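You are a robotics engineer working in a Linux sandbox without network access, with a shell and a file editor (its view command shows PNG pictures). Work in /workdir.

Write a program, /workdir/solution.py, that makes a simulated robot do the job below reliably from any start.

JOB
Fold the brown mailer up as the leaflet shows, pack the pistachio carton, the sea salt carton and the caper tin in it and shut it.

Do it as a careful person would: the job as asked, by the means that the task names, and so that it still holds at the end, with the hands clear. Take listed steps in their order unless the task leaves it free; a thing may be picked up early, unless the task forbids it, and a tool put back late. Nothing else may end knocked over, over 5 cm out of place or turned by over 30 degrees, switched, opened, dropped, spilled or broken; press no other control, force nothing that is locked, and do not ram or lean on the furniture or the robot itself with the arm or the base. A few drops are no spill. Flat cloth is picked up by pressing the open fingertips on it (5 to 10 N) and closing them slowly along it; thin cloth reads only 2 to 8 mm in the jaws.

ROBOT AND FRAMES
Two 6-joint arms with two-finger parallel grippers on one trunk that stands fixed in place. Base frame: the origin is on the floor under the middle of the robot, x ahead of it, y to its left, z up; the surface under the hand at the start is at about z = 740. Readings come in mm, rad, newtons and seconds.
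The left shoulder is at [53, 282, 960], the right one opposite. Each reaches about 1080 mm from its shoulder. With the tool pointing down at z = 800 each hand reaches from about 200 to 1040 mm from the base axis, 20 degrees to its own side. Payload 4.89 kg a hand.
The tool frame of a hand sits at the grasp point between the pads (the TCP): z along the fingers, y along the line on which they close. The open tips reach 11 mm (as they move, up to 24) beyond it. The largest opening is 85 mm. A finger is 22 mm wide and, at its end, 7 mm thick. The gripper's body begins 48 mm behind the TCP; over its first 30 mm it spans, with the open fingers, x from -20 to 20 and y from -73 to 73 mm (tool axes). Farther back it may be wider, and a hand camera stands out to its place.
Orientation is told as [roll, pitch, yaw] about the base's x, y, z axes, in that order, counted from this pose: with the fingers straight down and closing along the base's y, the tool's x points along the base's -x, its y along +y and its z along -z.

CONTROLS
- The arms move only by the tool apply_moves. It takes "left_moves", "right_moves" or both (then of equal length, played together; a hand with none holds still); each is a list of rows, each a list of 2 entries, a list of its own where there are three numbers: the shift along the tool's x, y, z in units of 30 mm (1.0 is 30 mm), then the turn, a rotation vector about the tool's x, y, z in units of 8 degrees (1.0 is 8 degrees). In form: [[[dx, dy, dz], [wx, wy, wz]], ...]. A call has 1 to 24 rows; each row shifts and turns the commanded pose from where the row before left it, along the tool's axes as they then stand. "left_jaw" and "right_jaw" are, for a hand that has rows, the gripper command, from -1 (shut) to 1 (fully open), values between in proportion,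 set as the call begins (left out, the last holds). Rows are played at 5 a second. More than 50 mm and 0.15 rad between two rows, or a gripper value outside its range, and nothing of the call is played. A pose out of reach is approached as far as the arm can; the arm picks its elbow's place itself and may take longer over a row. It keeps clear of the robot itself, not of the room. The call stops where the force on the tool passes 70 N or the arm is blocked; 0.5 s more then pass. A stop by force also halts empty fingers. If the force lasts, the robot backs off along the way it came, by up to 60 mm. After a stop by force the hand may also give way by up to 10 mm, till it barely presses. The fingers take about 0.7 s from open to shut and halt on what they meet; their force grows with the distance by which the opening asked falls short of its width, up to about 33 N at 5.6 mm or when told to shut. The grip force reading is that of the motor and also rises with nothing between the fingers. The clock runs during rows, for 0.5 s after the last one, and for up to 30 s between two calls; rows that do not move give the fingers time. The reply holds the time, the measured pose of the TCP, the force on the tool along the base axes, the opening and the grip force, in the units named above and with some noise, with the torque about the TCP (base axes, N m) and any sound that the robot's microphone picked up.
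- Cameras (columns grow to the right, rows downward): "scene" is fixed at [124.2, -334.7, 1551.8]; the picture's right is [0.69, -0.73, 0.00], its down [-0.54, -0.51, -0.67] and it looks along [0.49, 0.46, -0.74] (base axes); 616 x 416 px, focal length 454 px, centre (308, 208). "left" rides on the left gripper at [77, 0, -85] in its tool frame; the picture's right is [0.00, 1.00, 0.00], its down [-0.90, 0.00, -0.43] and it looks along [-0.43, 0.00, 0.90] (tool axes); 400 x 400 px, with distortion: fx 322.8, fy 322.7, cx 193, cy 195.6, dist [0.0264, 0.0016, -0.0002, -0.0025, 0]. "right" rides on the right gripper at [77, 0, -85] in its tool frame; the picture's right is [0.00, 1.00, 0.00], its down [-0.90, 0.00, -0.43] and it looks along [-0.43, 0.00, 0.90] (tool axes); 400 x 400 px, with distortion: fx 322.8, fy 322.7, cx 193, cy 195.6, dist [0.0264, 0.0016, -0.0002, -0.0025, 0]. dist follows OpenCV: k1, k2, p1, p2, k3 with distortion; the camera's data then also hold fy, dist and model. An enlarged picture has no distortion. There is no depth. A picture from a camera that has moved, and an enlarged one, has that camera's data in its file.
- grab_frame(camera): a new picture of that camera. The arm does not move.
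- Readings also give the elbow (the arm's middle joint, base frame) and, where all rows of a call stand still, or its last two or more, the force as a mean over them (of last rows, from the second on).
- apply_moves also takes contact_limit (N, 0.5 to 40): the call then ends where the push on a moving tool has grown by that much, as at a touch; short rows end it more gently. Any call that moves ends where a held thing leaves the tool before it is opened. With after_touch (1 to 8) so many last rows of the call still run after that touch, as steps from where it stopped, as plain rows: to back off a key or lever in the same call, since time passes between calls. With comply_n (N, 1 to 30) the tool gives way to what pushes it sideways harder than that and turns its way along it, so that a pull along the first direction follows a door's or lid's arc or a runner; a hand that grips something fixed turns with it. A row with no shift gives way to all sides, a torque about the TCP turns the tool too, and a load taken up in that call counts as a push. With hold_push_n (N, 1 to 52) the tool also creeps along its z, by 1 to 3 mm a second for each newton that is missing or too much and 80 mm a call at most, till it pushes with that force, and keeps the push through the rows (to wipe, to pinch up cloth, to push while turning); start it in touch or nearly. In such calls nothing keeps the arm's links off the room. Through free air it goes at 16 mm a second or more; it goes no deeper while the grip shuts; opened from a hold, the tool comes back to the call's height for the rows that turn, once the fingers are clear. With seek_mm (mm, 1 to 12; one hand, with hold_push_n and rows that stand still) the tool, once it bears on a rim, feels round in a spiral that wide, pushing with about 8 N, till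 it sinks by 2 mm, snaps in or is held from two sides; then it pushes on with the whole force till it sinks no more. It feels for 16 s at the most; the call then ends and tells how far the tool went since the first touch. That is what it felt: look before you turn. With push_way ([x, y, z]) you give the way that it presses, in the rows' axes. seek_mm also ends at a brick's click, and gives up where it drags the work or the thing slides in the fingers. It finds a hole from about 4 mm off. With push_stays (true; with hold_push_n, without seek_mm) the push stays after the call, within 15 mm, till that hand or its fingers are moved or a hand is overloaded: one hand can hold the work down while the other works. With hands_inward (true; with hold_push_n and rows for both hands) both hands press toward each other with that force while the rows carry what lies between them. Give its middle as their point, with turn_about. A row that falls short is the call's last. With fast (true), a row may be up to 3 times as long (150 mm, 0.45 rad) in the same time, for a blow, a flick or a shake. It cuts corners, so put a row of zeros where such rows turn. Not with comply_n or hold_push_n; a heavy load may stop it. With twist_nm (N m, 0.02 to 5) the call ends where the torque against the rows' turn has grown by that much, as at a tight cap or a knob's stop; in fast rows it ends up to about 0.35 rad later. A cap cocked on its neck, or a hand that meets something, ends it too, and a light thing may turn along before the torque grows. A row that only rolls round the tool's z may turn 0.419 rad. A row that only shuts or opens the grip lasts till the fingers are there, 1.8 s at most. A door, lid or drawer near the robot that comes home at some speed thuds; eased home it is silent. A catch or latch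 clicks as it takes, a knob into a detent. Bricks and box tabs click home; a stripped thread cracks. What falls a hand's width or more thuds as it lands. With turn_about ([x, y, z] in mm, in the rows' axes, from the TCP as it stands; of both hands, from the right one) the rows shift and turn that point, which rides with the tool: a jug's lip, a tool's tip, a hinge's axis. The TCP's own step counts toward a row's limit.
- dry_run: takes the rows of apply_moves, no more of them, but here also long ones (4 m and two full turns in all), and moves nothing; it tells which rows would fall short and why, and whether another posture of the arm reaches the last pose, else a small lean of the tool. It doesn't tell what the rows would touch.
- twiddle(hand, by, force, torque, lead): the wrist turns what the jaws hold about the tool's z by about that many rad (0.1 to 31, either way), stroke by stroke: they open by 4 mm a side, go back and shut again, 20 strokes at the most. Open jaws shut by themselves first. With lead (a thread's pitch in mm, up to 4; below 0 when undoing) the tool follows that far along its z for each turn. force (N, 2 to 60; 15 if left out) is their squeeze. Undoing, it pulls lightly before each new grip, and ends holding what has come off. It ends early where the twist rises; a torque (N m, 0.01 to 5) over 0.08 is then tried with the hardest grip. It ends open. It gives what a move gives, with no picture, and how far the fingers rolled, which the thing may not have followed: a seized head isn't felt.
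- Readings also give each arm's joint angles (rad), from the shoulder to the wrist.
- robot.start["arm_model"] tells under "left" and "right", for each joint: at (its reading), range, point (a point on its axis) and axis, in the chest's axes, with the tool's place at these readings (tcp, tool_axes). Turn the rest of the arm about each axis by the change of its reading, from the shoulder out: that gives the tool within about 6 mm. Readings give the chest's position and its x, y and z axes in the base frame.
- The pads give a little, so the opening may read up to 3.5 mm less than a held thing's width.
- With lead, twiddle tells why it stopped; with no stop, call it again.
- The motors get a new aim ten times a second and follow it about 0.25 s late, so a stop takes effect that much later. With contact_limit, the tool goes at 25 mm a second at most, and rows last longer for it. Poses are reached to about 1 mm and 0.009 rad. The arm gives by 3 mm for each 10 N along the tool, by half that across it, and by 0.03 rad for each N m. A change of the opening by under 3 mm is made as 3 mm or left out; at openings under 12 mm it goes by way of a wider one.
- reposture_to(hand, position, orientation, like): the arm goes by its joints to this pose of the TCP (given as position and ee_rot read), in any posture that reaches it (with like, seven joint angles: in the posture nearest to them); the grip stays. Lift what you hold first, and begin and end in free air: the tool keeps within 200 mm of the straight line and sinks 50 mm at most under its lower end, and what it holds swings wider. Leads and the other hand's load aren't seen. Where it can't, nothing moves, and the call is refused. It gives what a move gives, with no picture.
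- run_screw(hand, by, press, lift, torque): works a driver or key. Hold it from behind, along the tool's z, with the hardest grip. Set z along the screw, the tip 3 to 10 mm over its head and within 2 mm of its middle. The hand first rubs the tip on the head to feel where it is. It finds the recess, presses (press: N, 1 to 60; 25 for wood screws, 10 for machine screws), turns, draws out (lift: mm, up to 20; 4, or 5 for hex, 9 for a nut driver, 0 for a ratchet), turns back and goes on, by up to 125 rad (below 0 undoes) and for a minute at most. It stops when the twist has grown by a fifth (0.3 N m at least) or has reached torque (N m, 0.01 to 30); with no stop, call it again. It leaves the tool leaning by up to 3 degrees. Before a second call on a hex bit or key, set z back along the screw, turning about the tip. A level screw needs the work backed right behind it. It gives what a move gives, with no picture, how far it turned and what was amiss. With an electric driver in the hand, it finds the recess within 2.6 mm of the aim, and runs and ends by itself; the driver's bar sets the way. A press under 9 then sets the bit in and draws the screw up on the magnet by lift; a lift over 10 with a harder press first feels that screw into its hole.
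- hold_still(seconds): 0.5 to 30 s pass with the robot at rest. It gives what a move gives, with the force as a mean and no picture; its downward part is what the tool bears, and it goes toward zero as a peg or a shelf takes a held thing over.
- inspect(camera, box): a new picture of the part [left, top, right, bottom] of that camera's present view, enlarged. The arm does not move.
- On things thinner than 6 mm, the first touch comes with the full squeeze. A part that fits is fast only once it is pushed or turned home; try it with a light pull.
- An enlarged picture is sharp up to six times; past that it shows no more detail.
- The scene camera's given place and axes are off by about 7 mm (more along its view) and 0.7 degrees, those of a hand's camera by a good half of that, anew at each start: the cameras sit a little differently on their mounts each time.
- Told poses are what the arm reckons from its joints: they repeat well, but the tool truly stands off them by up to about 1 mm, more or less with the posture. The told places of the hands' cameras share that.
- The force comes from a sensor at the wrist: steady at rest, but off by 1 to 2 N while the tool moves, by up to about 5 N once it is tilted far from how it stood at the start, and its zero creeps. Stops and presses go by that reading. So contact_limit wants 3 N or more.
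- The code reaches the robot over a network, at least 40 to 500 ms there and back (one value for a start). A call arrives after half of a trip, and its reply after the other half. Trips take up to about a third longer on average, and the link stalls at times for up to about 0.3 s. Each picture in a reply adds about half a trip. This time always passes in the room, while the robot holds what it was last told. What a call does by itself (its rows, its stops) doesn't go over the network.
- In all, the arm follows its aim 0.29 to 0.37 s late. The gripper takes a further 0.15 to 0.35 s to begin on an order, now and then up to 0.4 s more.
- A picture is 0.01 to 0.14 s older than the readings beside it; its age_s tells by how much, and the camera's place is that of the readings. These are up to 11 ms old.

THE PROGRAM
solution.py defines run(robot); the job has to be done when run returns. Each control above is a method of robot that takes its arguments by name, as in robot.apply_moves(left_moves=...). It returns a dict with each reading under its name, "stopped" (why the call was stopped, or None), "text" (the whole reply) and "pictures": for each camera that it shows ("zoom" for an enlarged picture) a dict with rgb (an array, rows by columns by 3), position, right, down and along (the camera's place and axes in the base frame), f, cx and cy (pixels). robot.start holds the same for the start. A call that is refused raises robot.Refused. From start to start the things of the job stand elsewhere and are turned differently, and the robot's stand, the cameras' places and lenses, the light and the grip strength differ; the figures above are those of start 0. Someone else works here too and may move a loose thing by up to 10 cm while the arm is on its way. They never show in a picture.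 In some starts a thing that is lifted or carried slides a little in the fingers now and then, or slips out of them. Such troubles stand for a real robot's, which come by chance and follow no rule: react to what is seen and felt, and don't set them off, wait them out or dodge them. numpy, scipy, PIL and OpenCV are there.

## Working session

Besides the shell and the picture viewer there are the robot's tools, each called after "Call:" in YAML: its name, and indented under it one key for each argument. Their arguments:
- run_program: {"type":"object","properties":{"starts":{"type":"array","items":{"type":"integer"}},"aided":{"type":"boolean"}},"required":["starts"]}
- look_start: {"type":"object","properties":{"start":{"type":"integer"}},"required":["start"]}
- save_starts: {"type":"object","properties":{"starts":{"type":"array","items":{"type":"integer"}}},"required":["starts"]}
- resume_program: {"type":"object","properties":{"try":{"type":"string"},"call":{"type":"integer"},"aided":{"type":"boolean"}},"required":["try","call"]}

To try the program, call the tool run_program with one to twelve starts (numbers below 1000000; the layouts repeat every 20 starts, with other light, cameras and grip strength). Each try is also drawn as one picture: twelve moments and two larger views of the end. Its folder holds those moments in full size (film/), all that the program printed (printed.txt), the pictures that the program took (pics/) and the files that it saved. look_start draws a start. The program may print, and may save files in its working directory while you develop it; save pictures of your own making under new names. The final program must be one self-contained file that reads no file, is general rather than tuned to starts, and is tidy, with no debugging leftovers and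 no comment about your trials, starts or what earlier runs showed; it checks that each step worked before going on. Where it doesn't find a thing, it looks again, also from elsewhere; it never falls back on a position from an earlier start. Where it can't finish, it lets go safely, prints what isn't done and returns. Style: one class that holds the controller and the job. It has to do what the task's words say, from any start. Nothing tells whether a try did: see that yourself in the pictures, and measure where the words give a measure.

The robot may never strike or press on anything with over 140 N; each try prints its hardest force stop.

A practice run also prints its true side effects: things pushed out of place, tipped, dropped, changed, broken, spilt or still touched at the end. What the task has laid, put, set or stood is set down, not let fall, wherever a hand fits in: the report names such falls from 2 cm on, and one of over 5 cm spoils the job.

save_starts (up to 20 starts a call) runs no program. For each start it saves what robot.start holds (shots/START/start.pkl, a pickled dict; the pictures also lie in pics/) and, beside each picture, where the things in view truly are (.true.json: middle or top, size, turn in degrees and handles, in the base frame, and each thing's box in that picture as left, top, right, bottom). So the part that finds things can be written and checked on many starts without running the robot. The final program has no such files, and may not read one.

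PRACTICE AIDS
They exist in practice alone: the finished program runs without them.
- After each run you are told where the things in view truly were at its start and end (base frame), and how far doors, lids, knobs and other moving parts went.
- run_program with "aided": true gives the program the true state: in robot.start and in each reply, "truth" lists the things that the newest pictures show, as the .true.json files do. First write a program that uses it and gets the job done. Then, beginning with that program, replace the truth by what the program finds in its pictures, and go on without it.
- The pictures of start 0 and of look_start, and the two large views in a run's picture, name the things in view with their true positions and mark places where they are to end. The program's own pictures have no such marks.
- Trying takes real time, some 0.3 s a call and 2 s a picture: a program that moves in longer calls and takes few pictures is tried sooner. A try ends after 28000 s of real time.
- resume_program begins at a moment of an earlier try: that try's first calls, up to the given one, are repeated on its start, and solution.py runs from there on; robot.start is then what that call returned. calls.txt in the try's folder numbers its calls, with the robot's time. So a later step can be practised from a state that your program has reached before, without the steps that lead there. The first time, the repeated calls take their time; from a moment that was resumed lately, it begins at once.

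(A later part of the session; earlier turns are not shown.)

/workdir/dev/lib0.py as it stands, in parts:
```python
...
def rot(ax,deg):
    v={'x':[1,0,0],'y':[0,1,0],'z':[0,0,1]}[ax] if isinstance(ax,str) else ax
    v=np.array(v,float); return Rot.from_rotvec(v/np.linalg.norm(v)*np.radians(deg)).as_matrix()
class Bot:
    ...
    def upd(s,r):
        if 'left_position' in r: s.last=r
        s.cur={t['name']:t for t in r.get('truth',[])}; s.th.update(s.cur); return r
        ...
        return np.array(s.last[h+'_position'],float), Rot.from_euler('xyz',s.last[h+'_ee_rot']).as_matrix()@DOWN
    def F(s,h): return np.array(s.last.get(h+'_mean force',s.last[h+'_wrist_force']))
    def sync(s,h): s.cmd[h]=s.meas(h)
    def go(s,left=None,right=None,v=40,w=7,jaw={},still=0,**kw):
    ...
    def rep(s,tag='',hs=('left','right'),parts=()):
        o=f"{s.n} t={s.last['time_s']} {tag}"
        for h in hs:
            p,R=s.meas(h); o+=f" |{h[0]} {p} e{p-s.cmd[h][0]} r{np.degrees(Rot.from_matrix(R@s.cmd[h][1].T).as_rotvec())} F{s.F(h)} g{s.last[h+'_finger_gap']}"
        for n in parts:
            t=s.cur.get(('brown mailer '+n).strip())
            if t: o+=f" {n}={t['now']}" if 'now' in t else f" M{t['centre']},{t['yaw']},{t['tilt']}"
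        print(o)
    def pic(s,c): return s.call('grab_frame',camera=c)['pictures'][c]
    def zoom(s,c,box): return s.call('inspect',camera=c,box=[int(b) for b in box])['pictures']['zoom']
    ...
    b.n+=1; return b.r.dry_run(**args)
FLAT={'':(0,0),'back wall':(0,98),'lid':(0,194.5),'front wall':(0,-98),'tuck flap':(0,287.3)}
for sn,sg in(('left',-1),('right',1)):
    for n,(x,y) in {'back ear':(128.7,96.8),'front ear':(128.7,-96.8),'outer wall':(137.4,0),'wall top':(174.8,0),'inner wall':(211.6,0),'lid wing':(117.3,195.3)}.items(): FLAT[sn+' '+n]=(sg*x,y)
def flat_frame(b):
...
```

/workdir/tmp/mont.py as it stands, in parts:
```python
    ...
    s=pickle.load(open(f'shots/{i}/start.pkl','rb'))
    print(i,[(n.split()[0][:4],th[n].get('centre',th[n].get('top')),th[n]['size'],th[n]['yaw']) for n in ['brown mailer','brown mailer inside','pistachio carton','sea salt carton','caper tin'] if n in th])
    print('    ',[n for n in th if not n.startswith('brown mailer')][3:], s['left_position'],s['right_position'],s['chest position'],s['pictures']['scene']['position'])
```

```bash
cd /workdir
cat > dev/sim.py <<'E'
"""Rough local stand-in for the robot, built from measurements; only for designing motions."""
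import numpy as np, mujoco, pickle, cv2, copy
from scipy.spatial.transform import Rotation as Rot
DOWN=np.diag([-1.,1.,-1.]); T=2.6
ARM=pickle.load(open('/workdir/shots/0/start.pkl','rb'))['arm_model']; CH=np.array([0,0,960.])
def rv(a,q): return cv2.Rodrigues(np.array(a,float)*q)[0]
def fk(h,q):
    m=ARM[h]; R=np.eye(3); t=np.zeros(3); P=[];A=[]
    for i in range(7):
        p=np.array(m['point'][i])+CH; a=np.array(m['axis'][i]); P.append(R@p+t); A.append(R@a)
        if i!=2:
            Q=rv(a,q[i]-m['at'][i]); t=R@(p-Q@p)+t; R=R@Q
    return R@(np.array(m['tcp'])+CH)+t,R@np.array(m['tool_axes']).T,np.array(P),np.array(A)
def ik(h,q,p,R):
    q=q.copy()
    for it in range(30):
        p0,R0,P,A=fk(h,q); e=np.r_[(p-p0)/300,cv2.Rodrigues(R@R0.T)[0].ravel()]
        J=np.vstack([np.cross(A,p0-P).T/300,A.T])
        if np.abs(e).max()<3e-4: break
        d=J.T@np.linalg.solve(J@J.T+1e-4*np.eye(6),e); q+=d/max(1,np.abs(d).max()/.3)
    return q,np.abs(e).max()
def caps(h,q):
    p,R,P,A=fk(h,q); n=P[1]-P[0]; n/=np.linalg.norm(n); z=R[:,2]
    el=P[3]+n*((P[1]-P[3])@n); w=(P[6]-(P[6]-P[5])@z*z); u=(w-P[5])/np.linalg.norm(w-P[5])
    return [('base',P[0]-[0,0,100],P[0]+[0,0,20],62),('sho',P[1]-100*n,P[1]+20*n,62),('up',P[1],el,52),('elb',el+10*n,el-110*n,57),('fore',P[3],P[4],42),
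            ('w1',P[4]-25*n,P[4]+120*n,43),('w2',P[5]-20*u,P[5]+105*u,43),('w3',w-25*z,w+70*z,43)]
def mir(poly): return [(-x,y) for x,y in poly[::-1]]
def sym(poly): return poly+mir(poly)
def panels():
    L=[('',None,None,None,sym([(103,-63.7),(103,63.7)]),0),
       ('front wall','',(0,-64),(-1,0),sym([(101.2,-132.3),(101.2,-64.3)]),200),
       ('back wall','',(0,64),(1,0),sym([(101.2,64.3),(101.2,132.3)]),200),
       ('lid','back wall',(0,132),(1,0),sym([(93,132.3),(93,257)]),184),
       ('tuck flap','lid',(0,256.5),(1,0),sym([(87.7,257),(87.7,299),(82,311.5),(74.5,317),(66,318.5)]),175)]
    for n,s in(('left',-1),('right',1)):
        f=(lambda p:p) if s>0 else mir
        ear=[(100.2,67.3),(157,67.3),(160.7,71),(160.7,114),(136,127.8),(100.2,130)]
        L+=[(n+' back ear','back wall',(s*99.9,98),(0,-s),f(ear),63),(n+' front ear','front wall',(s*99.9,-98),(0,-s),f([(x,-y) for x,y in ear]),63),
            (n+' lid wing','lid',(s*91.8,193),(0,-s),f([(92.1,135.3),(102.5,136.5),(114,141),(123,147.7),(133,158.5),(142.5,171.5),(151.3,186.5),(151.3,228.5),(92.1,250)]),115),
            (n+' outer wall','',(s*103.3,0),(0,-s),f([(103.6,-64),(171.2,-65.5),(171.2,65.5),(103.6,64)]),128),
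            (n+' wall top',n+' outer wall',(s*171.2,0),(0,-s),f([(171.3,-61.3),(177.9,-61.3),(177.9,61.3),(171.3,61.3)]),122),
            (n+' inner wall',n+' wall top',(s*178,0),(0,-s),f([(178.1,-61.3),(244.2,-58),(244.2,58),(178.1,61.3)]),122)]
    return L
def S(v,k=1e-3): return ' '.join(f'{x*k:.6g}' for x in np.ravel(v))
def reach(g): return -32.9+np.sqrt(57.15**2-(g/2-5.5)**2)
GOODS={'pistachio carton':((95,50,22),.05),'sea salt carton':((75,45,20),.04),'caper tin':((52,52,20),.035)}
def build(mp,board,leaf,mu):
    L=panels(); assets=''
    def body(n):
        nonlocal assets
        _,par,piv,ax,poly,ln=[l for l in L if l[0]==n][0]; nm='m_'+n.replace(' ','_')
        assets+=f'<mesh name="{nm}" vertex="{S([(x,y,z) for x,y in poly for z in(-T/2,T/2)])}"/>'
        s=f'<body name="{nm}" '+(f'pos="{S([mp[0],mp[1],740+T/2])}" euler="0 0 {mp[2]}"><freejoint name="{nm}"/>' if par is None else f'><joint name="{nm}" pos="{S([*piv,0])}" axis="{ax[0]} {ax[1]} 0" damping="{ln*2e-5}" armature="2e-5" frictionloss="{ln*2e-5}" '+('range="-120 178"' if 'top' not in n else 'range="-120 178"')+'/>')
        s+=f'<geom name="{nm}" type="mesh" mesh="{nm}" density="180" friction="{mu[0]}" rgba=".8 .62 .38 1"/>'
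        return s+''.join(body(l[0]) for l in L if l[1]==n)+'</body>'
    w=body(''); eq=''; act=''
    def hull(name,pts,hx): 
        nonlocal assets
        assets+=f'<mesh name="{name}" vertex="{S([(x,y,z) for y,z in pts for x in(-hx,hx)])}"/>'; return f'type="mesh" mesh="{name}"'
    for h in('left','right'):
        G=lambda n,s,f=mu[2]:f'<geom name="{h}_{n}" {s} mass="0" contype="2" conaffinity="1" priority="1" friction="{f}" rgba="{".3 .3 .5" if h=="left" else ".5 .3 .3"} 1"/>'
        B=lambda p,z:f'type="box" pos="{S(p)}" size="{S(z)}"'
        s=f'<body name="{h}" gravcomp="1"><freejoint name="{h}"/><inertial pos="0 0 0" mass="1" diaginertia=".009 .009 .009"/>'
        s+=G('palm',hull(h+'palm',[(-17,-48),(17,-48),(40,-80),(-40,-80),(-38,-104),(38,-104)],19))+G('cyl',f'type="cylinder" pos="0 0 -.15" size=".0385 .047"')
        s+=G('block',B([-43,0,-102],[13,22,19]))+G('cam',B([81,0,-100],[13,14,13])+' euler="0 -25.6 0"')+G('stalk','type="capsule" fromto=".036 0 -.122 .072 0 -.106" size=".006"')
        for k in(-1,1):
            f='a' if k<0 else 'b'
            s+=f'<body name="{h}{f}" gravcomp="1"><inertial pos="0 0 0" mass=".08" diaginertia="1e-5 1e-5 1e-5"/><joint name="{h}{f}" type="slide" axis="0 {k} 0" damping="60"/><joint name="{h}{f}z" type="slide" axis="0 0 1" damping="80"/>'
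            s+=G('pad'+f,hull(h+f+'p',[(0,-13.5),(0,23.7),(k*.3,24),(k*4,24),(k*4,-13.5)],10.6),mu[1])+G('tip'+f,hull(h+f+'t',[(k*.5,-13.5),(k*.5,23.8),(k*4.3,23.8),(k*7,21),(k*7,-13.5)],11))
            s+=G('back'+f,hull(h+f+'b',[(k*5,17),(k*11,17),(k*12.5,14),(k*12.5,-15),(k*5,-15)],8))+G('knuck'+f,hull(h+f+'k',[(k*1,-14),(k*13,-14),(k*29,-20),(k*33,-26),(k*28,-32),(k*2,-26)],13.5))+'</body>'
            s+=G('link'+f,B([0,0,0],[15,7,33]))+G('inl'+f,B([0,0,0],[19,6,28]))
            act+=f'<position name="{h}{f}" joint="{h}{f}" kp="11800" forcerange="-33 33"/><position name="{h}{f}z" joint="{h}{f}z" kp="40000"/>'
        w+=s+f'</body><body name="{h}m" mocap="true"/>'
        eq+=f'<weld body1="{h}m" body2="{h}" relpose="0 0 0 1 0 0 0" solref="-1850 -150" solimp=".5 .5 .001" torquescale="2"/><joint joint1="{h}a" joint2="{h}b" solref=".004 1"/>'
        for n,a,b,r in caps(h,np.array(ARM[h]['at'])):
            w+=f'<body name="{h}A{n}" mocap="true"><geom name="{h}_{n}" type="capsule" size="{r/1e3} {np.linalg.norm(a-b)/2e3}" contype="0" conaffinity="0" rgba=".55 .7 .85 1"/></body>'
    c,s_=np.cos(np.radians(board[2])),np.sin(np.radians(board[2]))
    for (n,(sz,ms)),o in zip(GOODS.items(),(-80,0,85)):
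        g=f'type="cylinder" size=".026 .01" rgba=".9 .8 .2 1"' if 'tin' in n else f'type="box" size="{S(sz,5e-4)}" rgba="{".3 .7 .2" if "pist" in n else ".2 .4 .8"} 1"'
        w+=f'<body name="{n}" pos="{S([board[0]-s_*o,board[1]+c*o,748+sz[2]/2])}" euler="0 0 {board[2]}"><freejoint/><geom name="{n}" {g} mass="{ms}" friction="{mu[0]}"/></body>'
    return f'''<mujoco><option timestep=".002" integrator="implicitfast" cone="elliptic" impratio="20"/><default><geom solref=".004 1" solimp=".97 .995 .001"/></default><asset>{assets}</asset><worldbody>
    <geom name="table" type="plane" pos=".62 0 .74" size=".41 .9 .01" friction="{mu[0]}" rgba=".9 .9 .9 1"/><geom name="beam" type="box" pos=".06 0 .765" size=".1 .56 .032" rgba=".3 .3 .3 1"/>
    <geom name="board" type="box" pos="{S([board[0],board[1],744])}" euler="0 0 {board[2]}" size=".07 .13 .004" rgba=".7 .2 .2 1" friction=".4"/>
    <body pos="{S([leaf[0],leaf[1],740])}" euler="0 0 {leaf[2]}"><geom name="leaflet" type="box" pos="0 -.02 .133" euler="-30 0 0" size=".21 .003 .153" rgba="1 1 .9 1"/></body>
    {w}</worldbody><equality>{eq}</equality><actuator>{act}</actuator></mujoco>'''
class Sim:
    class Refused(Exception): pass
    def __init__(s,mp=(430,280,-90),board=(524,-150,-117),leaf=(860,270,-95),mu=(.39,.65,.42),stiff=1.,keep=.585,seed=0,noise=.5):
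        s.m=m=mujoco.MjModel.from_xml_string(build(mp,board,leaf,mu)); s.d=d=mujoco.MjData(m); s.keep=keep; s.stiff=stiff; s.noise=noise
        L=[l for l in panels() if l[1] is not None]; s.names=[l[0] for l in L]; s.len=np.array([l[5] for l in L])
        s.j=np.array([m.joint('m_'+n.replace(' ','_')).id for n in s.names]); s.qa=m.jnt_qposadr[s.j]
        s.st=st=dict(rest=np.zeros(len(L)),mx=np.zeros(len(L)),q={},cmd={},jaw={},jt={},lock={'left':0,'right':0},calls=0,off={},rng=np.random.default_rng(seed),extra=0.)
        for h in('left','right'):
            st['q'][h]=np.array(ARM[h]['at']); p,R,_,_=fk(h,st['q'][h]); R=DOWN.copy(); st['cmd'][h]=(p,R); st['jaw'][h]=st['jt'][h]=85.; st['off'][h]=np.zeros(3)
            d.joint(h).qpos=np.r_[p/1e3,Rot.from_matrix(R).as_quat(scalar_first=True)]; s.setm(h,p,R); s.setjaw(h)
            for f in 'ab': d.joint(h+f).qpos=.0425; d.joint(h+f+'z').qpos=(reach(85)-24)/1e3
        s.gn=[m.geom(i).name for i in range(m.ngeom)]; s.near={}; s.touch={}; s.film=[]; s.filming=0; s.fmax={'left':0,'right':0}; s.rows=0
        ids=lambda h,ns:[m.geom(h+'_'+n).id for n in ns]
        hand=['palm','cyl','block','cam','linka','linkb','knucka','knuckb','tipa','tipb']; arm=['fore','w1','w2','w3']; s.pairs=[]
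        for a in ids('left',hand+arm+['up','sho','elb']):
            for b in ids('right',hand+arm+['up','elb']): s.pairs.append(('LR',a,b))
        for h in('left','right'):
            for a in ids(h,['cyl','block','cam','w1','w2','w3','linka','linkb']):
                for b in ids(h,['base','sho','up'])+[m.geom('beam').id]: s.pairs.append((h[0]+'body',a,b))
                for b in ['table','leaflet']+list(GOODS): s.pairs.append((h[0]+b[:5],a,m.geom(b).id))
            for a in ids(h,['cam','block','cyl']): s.pairs.append((h[0]+'self',a,m.geom(h+'_fore').id))
            for a in ids(h,arm+['cam','block','cyl']):
                for b in range(m.ngeom):
                    if s.gn[b].startswith('m_'): s.pairs.append((h[0]+'card',a,b))
        s.advance(.2); s.arms(); s.start=s.reply()
    def save(s): return pickle.dumps((s.st,s.d.qpos,s.d.qvel,s.d.ctrl,s.d.mocap_pos,s.d.mocap_quat,s.d.time))
    def load(s,b):
        s.st,s.d.qpos[:],s.d.qvel[:],s.d.ctrl[:],s.d.mocap_pos[:],s.d.mocap_quat[:],s.d.time=pickle.loads(b)
        for h in('left','right'): s.setjaw(h)
        s.advance(.05); s.start=s.reply()
    def setm(s,h,p,R):
        i=s.m.body(h+'m').mocapid[0]; s.d.mocap_pos[i]=p/1e3; q=np.zeros(4); mujoco.mju_mat2Quat(q,np.ascontiguousarray(R).ravel()); s.d.mocap_quat[i]=q
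    def setjaw(s,h):
        g=s.st['jaw'][h]; ga=max(g,s.gap(h)) if s.d.time else g; dz=reach(max(ga,0))-24
        for f,k in(('a',-1),('b',1)):
            s.d.actuator(h+f).ctrl=g/2e3; s.d.actuator(h+f+'z').ctrl=dz/1e3; u=max(ga,0)/85
            for n,a,b in(('link',(ga/2+25,-25+dz),(55+14*u-8*u*u,-63-23*u)),('inl',(ga/2+7.5,-19+dz),(13,-76))):
                G=s.m.geom(h+'_'+n+f); G.pos=[0,k*(a[0]+b[0])/2e3,(a[1]+b[1])/2e3]; an=-k*np.arctan2(a[0]-b[0],a[1]-b[1]); G.quat=[np.cos(an/2),np.sin(an/2),0,0]; s.m.geom_sameframe[G.id]=0
        s.m.opt.disableflags|=int(mujoco.mjtDisableBit.mjDSBL_MIDPHASE)
    def gap(s,h): return float(s.d.joint(h+'a').qpos[0]+s.d.joint(h+'b').qpos[0])*1e3
    def crease(s,dt):
        st=s.st; th=np.degrees(s.d.qpos[s.qa]); st['mx']=mx=np.maximum(st['mx'],np.abs(th)); band=12.8+(1-s.keep)*np.maximum(mx-12.8,0)
        r=np.clip(st['rest'],th-band,th+band); e=th-r; r+=np.sign(e)*np.maximum(np.abs(e)-.8*band,0)*dt/16; st['rest']=r
        k=s.stiff*s.len/200*(.18+.09*np.exp(-np.maximum(mx-13,0)/30))/np.radians(band); r=r.copy()
        for h,sg in(('left',-1),('right',1)):
            if not st['lock'][h]:
                b=s.d.body(f'm_{h}_inner_wall'); B=s.d.body('m_'); p=B.xmat.reshape(3,3).T@(b.xpos+b.xmat.reshape(3,3)@[sg*.2465,0,0]-B.xpos)*1e3
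                if abs(sg*p[0]-97.3)<1.8 and p[2]<2: st['lock'][h]=1; print('   click',h)
            else:
                for n in(' outer wall',' wall top',' inner wall'): i=s.names.index(h+n); k[i]=5; r[i]=90
        s.m.jnt_stiffness[s.j]=k; s.m.qpos_spring[s.qa]=np.radians(r)
    def advance(s,t,paths=None):
        n=int(round(t/.01)); st=s.st
        for i in range(n):
            for h in('left','right'):
                if paths and h in paths:
                    p,R,q,w=paths[h]; u=(i+1)/n; s.setm(h,p+(q-p)*u,R@rv(w,u))
                if st['jaw'][h]!=st['jt'][h]: st['jaw'][h]+=np.clip(st['jt'][h]-st['jaw'][h],-1.2,1.2); s.setjaw(h)
            s.crease(.01); mujoco.mj_step(s.m,s.d,5)
    def force(s,h):
        F=np.zeros(3); f=np.zeros(6)
        for i,c in enumerate(s.d.contact):
            a,b=s.gn[c.geom1],s.gn[c.geom2]
            for x,y,sg in((a,b,-1),(b,a,1)):
                if x.startswith(h+'_'):
                    mujoco.mj_contactForce(s.m,s.d,i,f); F+=sg*c.frame.reshape(3,3).T@f[:3]
                    if f[0]>.05: k=x[0]+'.'+x.split('_')[1].rstrip('ab')+'>'+y.replace('m_','').replace('left','L').replace('right','R'); s.touch[k]=max(s.touch.get(k,0),f[0])
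        return F
    def arms(s):
        for h in('left','right'):
            q0=s.st['q'][h]; q,e=ik(h,q0,*s.st['cmd'][h]); s.st['q'][h]=q; lo,hi=np.array(ARM[h]['range']).T; mg=np.minimum(q-lo,hi-q); mg[2]=9
            for k,v,w in((h[0]+'lim',np.degrees(mg.min()),f'j{mg.argmin()}'),(h[0]+'sing',np.degrees(np.arcsin(abs(np.sin(q[5])))),''),(h[0]+'IK',-e*300 if e>1e-3 else 99,'')):
                if v<s.near.get(k,(1e9,))[0]: s.near[k]=(v,w,s.st['calls'])
            for n,a,b,r in caps(h,q):
                i=s.m.body(h+'A'+n).mocapid[0]; s.d.mocap_pos[i]=(a+b)/2e3; Q=np.zeros(4); mujoco.mju_quatZ2Vec(Q,b-a); s.d.mocap_quat[i]=Q
            s.fmax[h]=max(s.fmax[h],np.linalg.norm(s.force(h)))
        mujoco.mj_kinematics(s.m,s.d)
        for k,a,b in s.pairs:
            if s.m.geom_rbound[b] and np.linalg.norm(s.d.geom_xpos[a]-s.d.geom_xpos[b])>s.m.geom_rbound[a]+s.m.geom_rbound[b]+.06: continue
            v=mujoco.mj_geomDistance(s.m,s.d,a,b,.06,None)*1e3
            if v<s.near.get(k,(1e9,))[0] and v!=0: s.near[k]=(v,s.gn[a].split('_')[-1]+'/'+s.gn[b].split('_',1)[-1],s.st['calls'])
    def apply_moves(s,left_moves=None,right_moves=None,left_jaw=None,right_jaw=None,fast=False):
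        st=s.st; st['calls']+=1; mv={h:r for h,r in(('left',left_moves),('right',right_moves)) if r}; n=len(next(iter(mv.values()))); assert n<=24
        for h,j in(('left',left_jaw),('right',right_jaw)):
            if j is not None: assert -1<=j<=1 and h in mv; st['jt'][h]=(j+1)*42.5 if j>-1 else (-3. if s.gap(h)>-9 else 0)
        for i in range(n):
            paths={}
            for h,rows in mv.items():
                p,R=st['cmd'][h]; dp=np.array(rows[i][0])*30; w=np.radians(np.array(rows[i][1])*8); k=3 if fast else 1
                assert np.linalg.norm(dp)<=50*k and np.linalg.norm(w)<=.15*k
                st['cmd'][h]=(p+R@dp,R@rv(w,1)); o=st['off'][h]
                if np.linalg.norm(dp)>1: st['off'][h]=.9*o+.44*s.noise*st['rng'].normal(size=3)*[1,1,.5]
                paths[h]=(p+o,R,p+R@dp+st['off'][h],w)
            s.advance(.2,paths); s.arms(); s.rows+=1
            if s.filming and s.rows%s.filming==0: s.shot()
        s.advance(.4); st['extra']+=.6; return s.reply()
    def hold_still(s,seconds):
        s.st['calls']+=1; s.advance(.3); s.st['extra']+=seconds+.3
        for i in range(int(seconds*4)): s.crease(.25)
        return s.reply()
    def truth(s):
        def X(b): b=s.d.body(b); M=np.eye(4); M[:3,:3]=b.xmat.reshape(3,3); M[:3,3]=b.xpos*1e3; return M
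        return X('m_'),dict(zip(s.names,np.degrees(s.d.qpos[s.qa]))),{n:X(n) for n in GOODS}
    def reply(s):
        r={'stopped':None,'text':'','time_s':round(s.d.time+s.st['extra'],1),'pictures':{},'arm_model':ARM,'chest position':CH.tolist(),'chest axes':np.eye(3).tolist()}
        for h in('left','right'):
            b=s.d.body(h); r[h+'_position']=(b.xpos*1e3).tolist(); r[h+'_ee_rot']=Rot.from_matrix(b.xmat.reshape(3,3)@DOWN).as_euler('xyz').tolist()
            r[h+'_wrist_force']=s.force(h).tolist(); r[h+'_finger_gap']=max(0,s.gap(h)); r[h+'_joint angles']=s.st['q'][h].tolist()
        return r
    def report(s,tag=''):
        M,a,_=s.truth(); e=Rot.from_matrix(M[:3,:3]).as_euler('xyz',degrees=True)
        ab=lambda n:''.join(w[0] for w in n.split()) if n!='lid' else n
        print(f"== {tag} t={s.reply()['time_s']} calls={s.st['calls']} M={np.round(M[:3,3],1)} {np.round(e,1)}",' '.join(f'{ab(n)}={v:.0f}({x:.0f})' for (n,v),x in zip(a.items(),s.st['mx']) if x>8),'Fmax',{h[0]:round(float(v)) for h,v in s.fmax.items()})
        lim=lambda k:45 if 'body' in k else 30 if k=='LR' else 22
        print('   near:',' '.join(f'{k}={v[0]:.0f}[{v[1]}@{v[2]}]' for k,v in sorted(s.near.items()) if v[0]<lim(k)))
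        print('   touch:',' '.join(f'{k}:{v:.0f}' for k,v in s.touch.items() if k[2:5] not in('pad','tip','bac'))); s.near={}; s.touch={}; s.fmax={'left':0,'right':0}
    view=((0,0,70),-60,30,330)
    def shot(s,view=None,W=330,H=270,tag=''):
        c,az,el,span=view or s.view; M=s.truth()[0]; yaw=np.arctan2(M[1,0],M[0,0]); Rz=rv([0,0,1],yaw); c=(M[:3,3]+Rz@np.array(c))/1e3; az,el=np.radians([az,el])
        f=-Rz@np.array([np.cos(az)*np.cos(el),np.sin(az)*np.cos(el),np.sin(el)]); r=np.cross(f,[0,0,1]); r/=np.linalg.norm(r); dn=np.cross(f,r); D=2.5
        u,v=np.meshgrid(np.arange(W)-W/2,np.arange(H)-H/2); k=span/1e3/W/D; V=f+u[...,None]*k*r+v[...,None]*k*dn
        for i,n in enumerate(s.gn): s.m.geom_group[i]=1 if span<600 and (n in('beam','leaflet') or n.split('_')[-1] in('base','sho','up','elb','fore')) else 0
        g=np.zeros(W*H,'i4'); t=np.zeros(W*H); N=np.zeros(W*H*3)
        mujoco.mj_multiRay(s.m,s.d,c-f*D,V.ravel(),np.array([1,0,0,0,0,0],'u1'),1,-1,g,t,N,W*H,10.)
        N=N.reshape(-1,3); l=-f+[0,0,.8]+.5*r; l/=np.linalg.norm(l); im=(s.m.geom_rgba[g,:3]*(.45+.55*np.abs(N@l))[:,None]); im[g<0]=1; im=im.reshape(H,W,3); g=g.reshape(H,W)
        im[1:][g[1:]!=g[:-1]]*=.55; im[:,1:][g[:,1:]!=g[:,:-1]]*=.55; im=np.ascontiguousarray((im[...,::-1]*255).astype('u1'))
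        cv2.putText(im,f"{s.st['calls']} {tag}",(3,12),0,.4,(0,0,200)); s.film.append(im)
    def write(s,f='/workdir/tmp/a.png',cols=4,most=12):
        F=s.film
        if len(F)>most: F=[F[int(round(i))] for i in np.linspace(0,len(F)-1,most)]
        if not F: return
        cols=min(cols,len(F)); F=F+[F[0]*0]*(-len(F)%cols); cv2.imwrite(f,np.vstack([np.hstack(F[i:i+cols]) for i in range(0,len(F),cols)]))
E
cat > tmp/t.py <<'E'
import sys,time; sys.path.insert(0,'dev')
from sim import *
exec(open('dev/lib0.py').read())
s=Sim(mp=(512,212,-92.5),leaf=(960,270,-95),board=(577,-252,31),noise=0); b=Bot(s); t=time.time()
b.go(left=([257.2,252,807],DOWN),jaw={'left':0}); s.report('body1'); s.shot(((0,0,200),-150,20,1200))
b.go(left=([372,236,790],rot('y',-26)@DOWN));b.go(left=([372,236,775],rot('y',-26)@DOWN)); s.report('body2');s.shot()
b.go(left=([400,450,780],DOWN));b.go(left=([400,450,758],DOWN)); b.rep(); s.shot(); print(time.time()-t,s.d.time); s.write()
E
python3 tmp/t.py
```

```text
== body1 t=3.6 calls=1 M=[512.  212.  741.3] [  0.   -0.  -92.5]  Fmax {'l': 0, 'r': 0}
   near: lbody=25[w2/up@1] llim=5[j3@1]
   touch: 
== body2 t=6.6 calls=3 M=[512.  212.  741.3] [ -0.   -0.  -92.5]  Fmax {'l': 0, 'r': 0}
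   near: lbody=17[w2/up@2] llim=4[j3@2]
   touch: 
5 t=10.0  |l [400.  450.  763.2] e[-0.  -0.   5.2] r[ 0. -0.  0.] F[-0.   0.  27.4] g0 |r [ 554.5 -228.5 1067. ] e[0. 0. 0.] r[0. 0. 0.] F[0. 0. 0.] g85.0
0.8830978870391846 6.999999999999451
```

View /workdir/tmp/a.png

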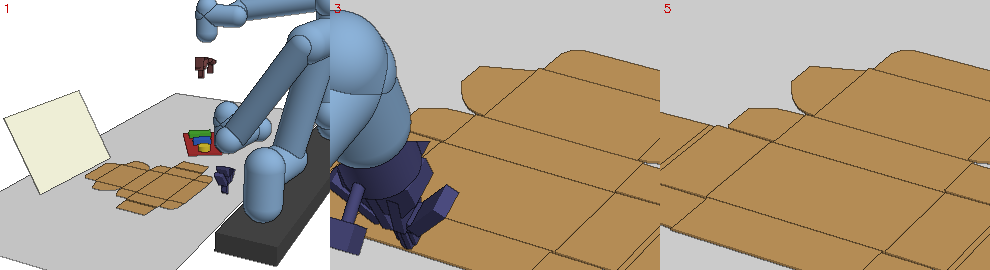

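```bash
cd /workdir && ls -la . dev runs 2>/dev/null | head -80 && cat dev/lib0.py
```

```text
.:
total 44
drwxr-xr-x  8 agent agent 4096 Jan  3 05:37 .
drwxr-xr-x 22 root  root  4096 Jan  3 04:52 ..
drwxr-xr-x  2 agent agent 4096 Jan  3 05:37 dev
drwxr-xr-x  2 agent agent 4096 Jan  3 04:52 pics
drwxr-xr-x 17 agent agent 4096 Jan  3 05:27 runs
drwxr-xr-x 22 agent agent 4096 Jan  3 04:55 shots
-rw-r--r--  1 agent agent 6325 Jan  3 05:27 solution.py
drwxr-xr-x  3 agent agent 4096 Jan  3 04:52 start0
drwxr-xr-x  2 agent agent 4096 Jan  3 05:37 tmp

dev:
total 56
drwxr-xr-x 2 agent agent  4096 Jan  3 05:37 .
drwxr-xr-x 8 agent agent  4096 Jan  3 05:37 ..
-rw-r--r-- 1 agent agent  1081 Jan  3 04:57 e1.py
-rw-r--r-- 1 agent agent  1064 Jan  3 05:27 e2.py
-rw-r--r-- 1 agent agent  1095 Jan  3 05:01 e3.py
-rw-r--r-- 1 agent agent  5261 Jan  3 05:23 lib0.py
-rw-r--r-- 1 agent agent   575 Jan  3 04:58 mont.py
-rw-r--r-- 1 agent agent   224 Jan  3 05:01 out.sh
-rw-r--r-- 1 agent agent 18212 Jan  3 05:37 sim.py

runs:
total 68
drwxr-xr-x 17 agent agent 4096 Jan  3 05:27 .
drwxr-xr-x  8 agent agent 4096 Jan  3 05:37 ..
drwxr-xr-x  4 agent agent 4096 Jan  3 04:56 002_start14
drwxr-xr-x  4 agent agent 4096 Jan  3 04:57 003_start11
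drwxr-xr-x  4 agent agent 4096 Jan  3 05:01 004_start11
drwxr-xr-x  4 agent agent 4096 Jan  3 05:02 005_start11
drwxr-xr-x  4 agent agent 4096 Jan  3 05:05 006_start8
drwxr-xr-x  4 agent agent 4096 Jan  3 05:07 007_start8
drwxr-xr-x  4 agent agent 4096 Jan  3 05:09 008_start8
drwxr-xr-x  4 agent agent 4096 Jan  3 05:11 009_start8
drwxr-xr-x  4 agent agent 4096 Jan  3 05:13 010_start8
drwxr-xr-x  4 agent agent 4096 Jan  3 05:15 011_start8
drwxr-xr-x  3 agent agent 4096 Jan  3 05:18 012_start8
drwxr-xr-x  3 agent agent 4096 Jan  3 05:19 013_start8
drwxr-xr-x  4 agent agent 4096 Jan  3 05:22 014_start8
drwxr-xr-x  4 agent agent 4096 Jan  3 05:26 015_start8
drwxr-xr-x  4 agent agent 4096 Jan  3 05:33 016_start8
import numpy as np, pickle, time
from scipy.spatial.transform import Rotation as Rot
np.set_printoptions(precision=1,suppress=True,linewidth=200)
DOWN=np.diag([-1.,1.,-1.])
def rot(ax,deg):
    v={'x':[1,0,0],'y':[0,1,0],'z':[0,0,1]}[ax] if isinstance(ax,str) else ax
    v=np.array(v,float); return Rot.from_rotvec(v/np.linalg.norm(v)*np.radians(deg)).as_matrix()
class Bot:
    def __init__(s,robot):
        s.r=robot; s.last=robot.start; s.cmd={h:s.meas(h) for h in('left','right')}; s.th={}; s.n=0; s.upd(robot.start)
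    def upd(s,r):
        if 'left_position' in r: s.last=r
        s.cur={t['name']:t for t in r.get('truth',[])}; s.th.update(s.cur); return r
    def call(s,name,**k):
        s.n+=1; return s.upd(getattr(s.r,name)(**k))
    def meas(s,h):
        return np.array(s.last[h+'_position'],float), Rot.from_euler('xyz',s.last[h+'_ee_rot']).as_matrix()@DOWN
    def F(s,h): return np.array(s.last.get(h+'_mean force',s.last[h+'_wrist_force']))
    def sync(s,h): s.cmd[h]=s.meas(h)
    def go(s,left=None,right=None,v=40,w=7,jaw={},still=0,**kw):
        paths={h:(p if isinstance(p,list) else [p]) for h,p in(('left',left),('right',right)) if p is not None}
        for h in jaw: paths.setdefault(h,[s.cmd[h]])
        n=max(len(p) for p in paths.values())
        seq={h:[] for h in paths}; cur=dict(s.cmd)
        for i in range(n):
            tg={h:p[min(i,len(p)-1)] for h,p in paths.items()}
            k=1
            for h in paths:
                k=max(k,int(np.ceil(np.linalg.norm(np.array(tg[h][0])-cur[h][0])/v)),int(np.ceil(np.degrees(Rot.from_matrix(cur[h][1].T@tg[h][1]).magnitude())/w)))
            for h in paths:
                rv=Rot.from_matrix(cur[h][1].T@tg[h][1]).as_rotvec()
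                for j in range(1,k+1): seq[h].append((cur[h][0]+(np.array(tg[h][0])-cur[h][0])*j/k,cur[h][1]@Rot.from_rotvec(rv*j/k).as_matrix()))
                cur[h]=seq[h][-1]
        for h in paths: seq[h]+=[seq[h][-1]]*still
        N=len(seq[h])
        for a in range(0,N,24):
            args=dict(kw)
            for h in paths:
                rows=[]; p,R=s.cmd[h]
                for q,Q in seq[h][a:a+24]:
                    rows.append([(R.T@(q-p)/30).tolist(),(np.degrees(Rot.from_matrix(R.T@Q).as_rotvec())/8).tolist()]); p,R=q,Q
                args[h+'_moves']=rows; s.cmd[h]=(p,R)
                if h in jaw: args[h+'_jaw']=jaw[h]/42.5-1
            r=s.call('apply_moves',**args)
            for ln in r['text'].split('\n'):
                if 'reach' in ln or 'sound' in ln or 'heard' in ln: print('  !!',s.n,ln)
            if r['stopped']:
                print('  STOP',s.n,r['stopped'][:90])
                for h in paths: s.sync(h)
                return r
        return r
    def rep(s,tag='',hs=('left','right'),parts=()):
        o=f"{s.n} t={s.last['time_s']} {tag}"
        for h in hs:
            p,R=s.meas(h); o+=f" |{h[0]} {p} e{p-s.cmd[h][0]} r{np.degrees(Rot.from_matrix(R@s.cmd[h][1].T).as_rotvec())} F{s.F(h)} g{s.last[h+'_finger_gap']}"
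        for n in parts:
            t=s.cur.get(('brown mailer '+n).strip())
            if t: o+=f" {n}={t['now']}" if 'now' in t else f" M{t['centre']},{t['yaw']},{t['tilt']}"
        print(o)
    def pic(s,c): return s.call('grab_frame',camera=c)['pictures'][c]
    def zoom(s,c,box): return s.call('inspect',camera=c,box=[int(b) for b in box])['pictures']['zoom']
class Fr:
    def __init__(s,x,y,yaw): s.o=np.array([x,y,740.]); s.R=rot('z',yaw)
    def pose(s,p,z=(0,0,-1),x=(0,-1,0),tip=(0,0,24)):
        z=np.array(z,float); z/=np.linalg.norm(z); x=np.array(x,float); x-=z*(x@z); x/=np.linalg.norm(x)
        R=s.R@np.stack([x,np.cross(z,x),z],1); return (s.o+s.R@np.array(p,float)-R@np.array(tip,float),R)
def sd(a): return np.sin(np.radians(a))
def cd(a): return np.cos(np.radians(a))
def dry(b,**tg):
    args={}
    for h,ps in tg.items():
        rows=[]; p,R=b.cmd[h]
        for q,Q in (ps if isinstance(ps,list) else [ps]):
            rows.append([(R.T@(q-p)/30).tolist(),(np.degrees(Rot.from_matrix(R.T@Q).as_rotvec())/8).tolist()]); p,R=q,Q
        args[h+'_moves']=rows
    b.n+=1; return b.r.dry_run(**args)
FLAT={'':(0,0),'back wall':(0,98),'lid':(0,194.5),'front wall':(0,-98),'tuck flap':(0,287.3)}
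for sn,sg in(('left',-1),('right',1)):
    for n,(x,y) in {'back ear':(128.7,96.8),'front ear':(128.7,-96.8),'outer wall':(137.4,0),'wall top':(174.8,0),'inner wall':(211.6,0),'lid wing':(117.3,195.3)}.items(): FLAT[sn+' '+n]=(sg*x,y)
def flat_frame(b):
    A=[];B=[]
    for n,p in FLAT.items():
        t=b.th.get(('brown mailer '+n).strip())
        if t: A.append(complex(*p)); B.append(complex(*t['centre'][:2]))
    A=np.array(A);B=np.array(B); a=np.angle(np.sum((B-B.mean())*np.conj(A-A.mean()))); o=B.mean()-A.mean()*np.exp(1j*a)
    print('frame',o,np.degrees(a)); return Fr(o.real,o.imag,np.degrees(a))
def press(b,h,n,way=(0,0,-1),still=8):
    R=b.cmd[h][1]; b.go(**{h:b.cmd[h]},still=still,hold_push_n=n,push_stays=True,push_way=(R.T@np.array(way,float)).tolist())
def posR(M,p,Rm,tip):
    R=M.R@Rm; return (M.o+M.R@np.array(p,float)-R@np.array(tip,float),R)
def axes(z,x):
    z=np.array(z,float); z/=np.linalg.norm(z); x=np.array(x,float); x-=z*(x@z); x/=np.linalg.norm(x); return np.stack([x,np.cross(z,x),z],1)
```

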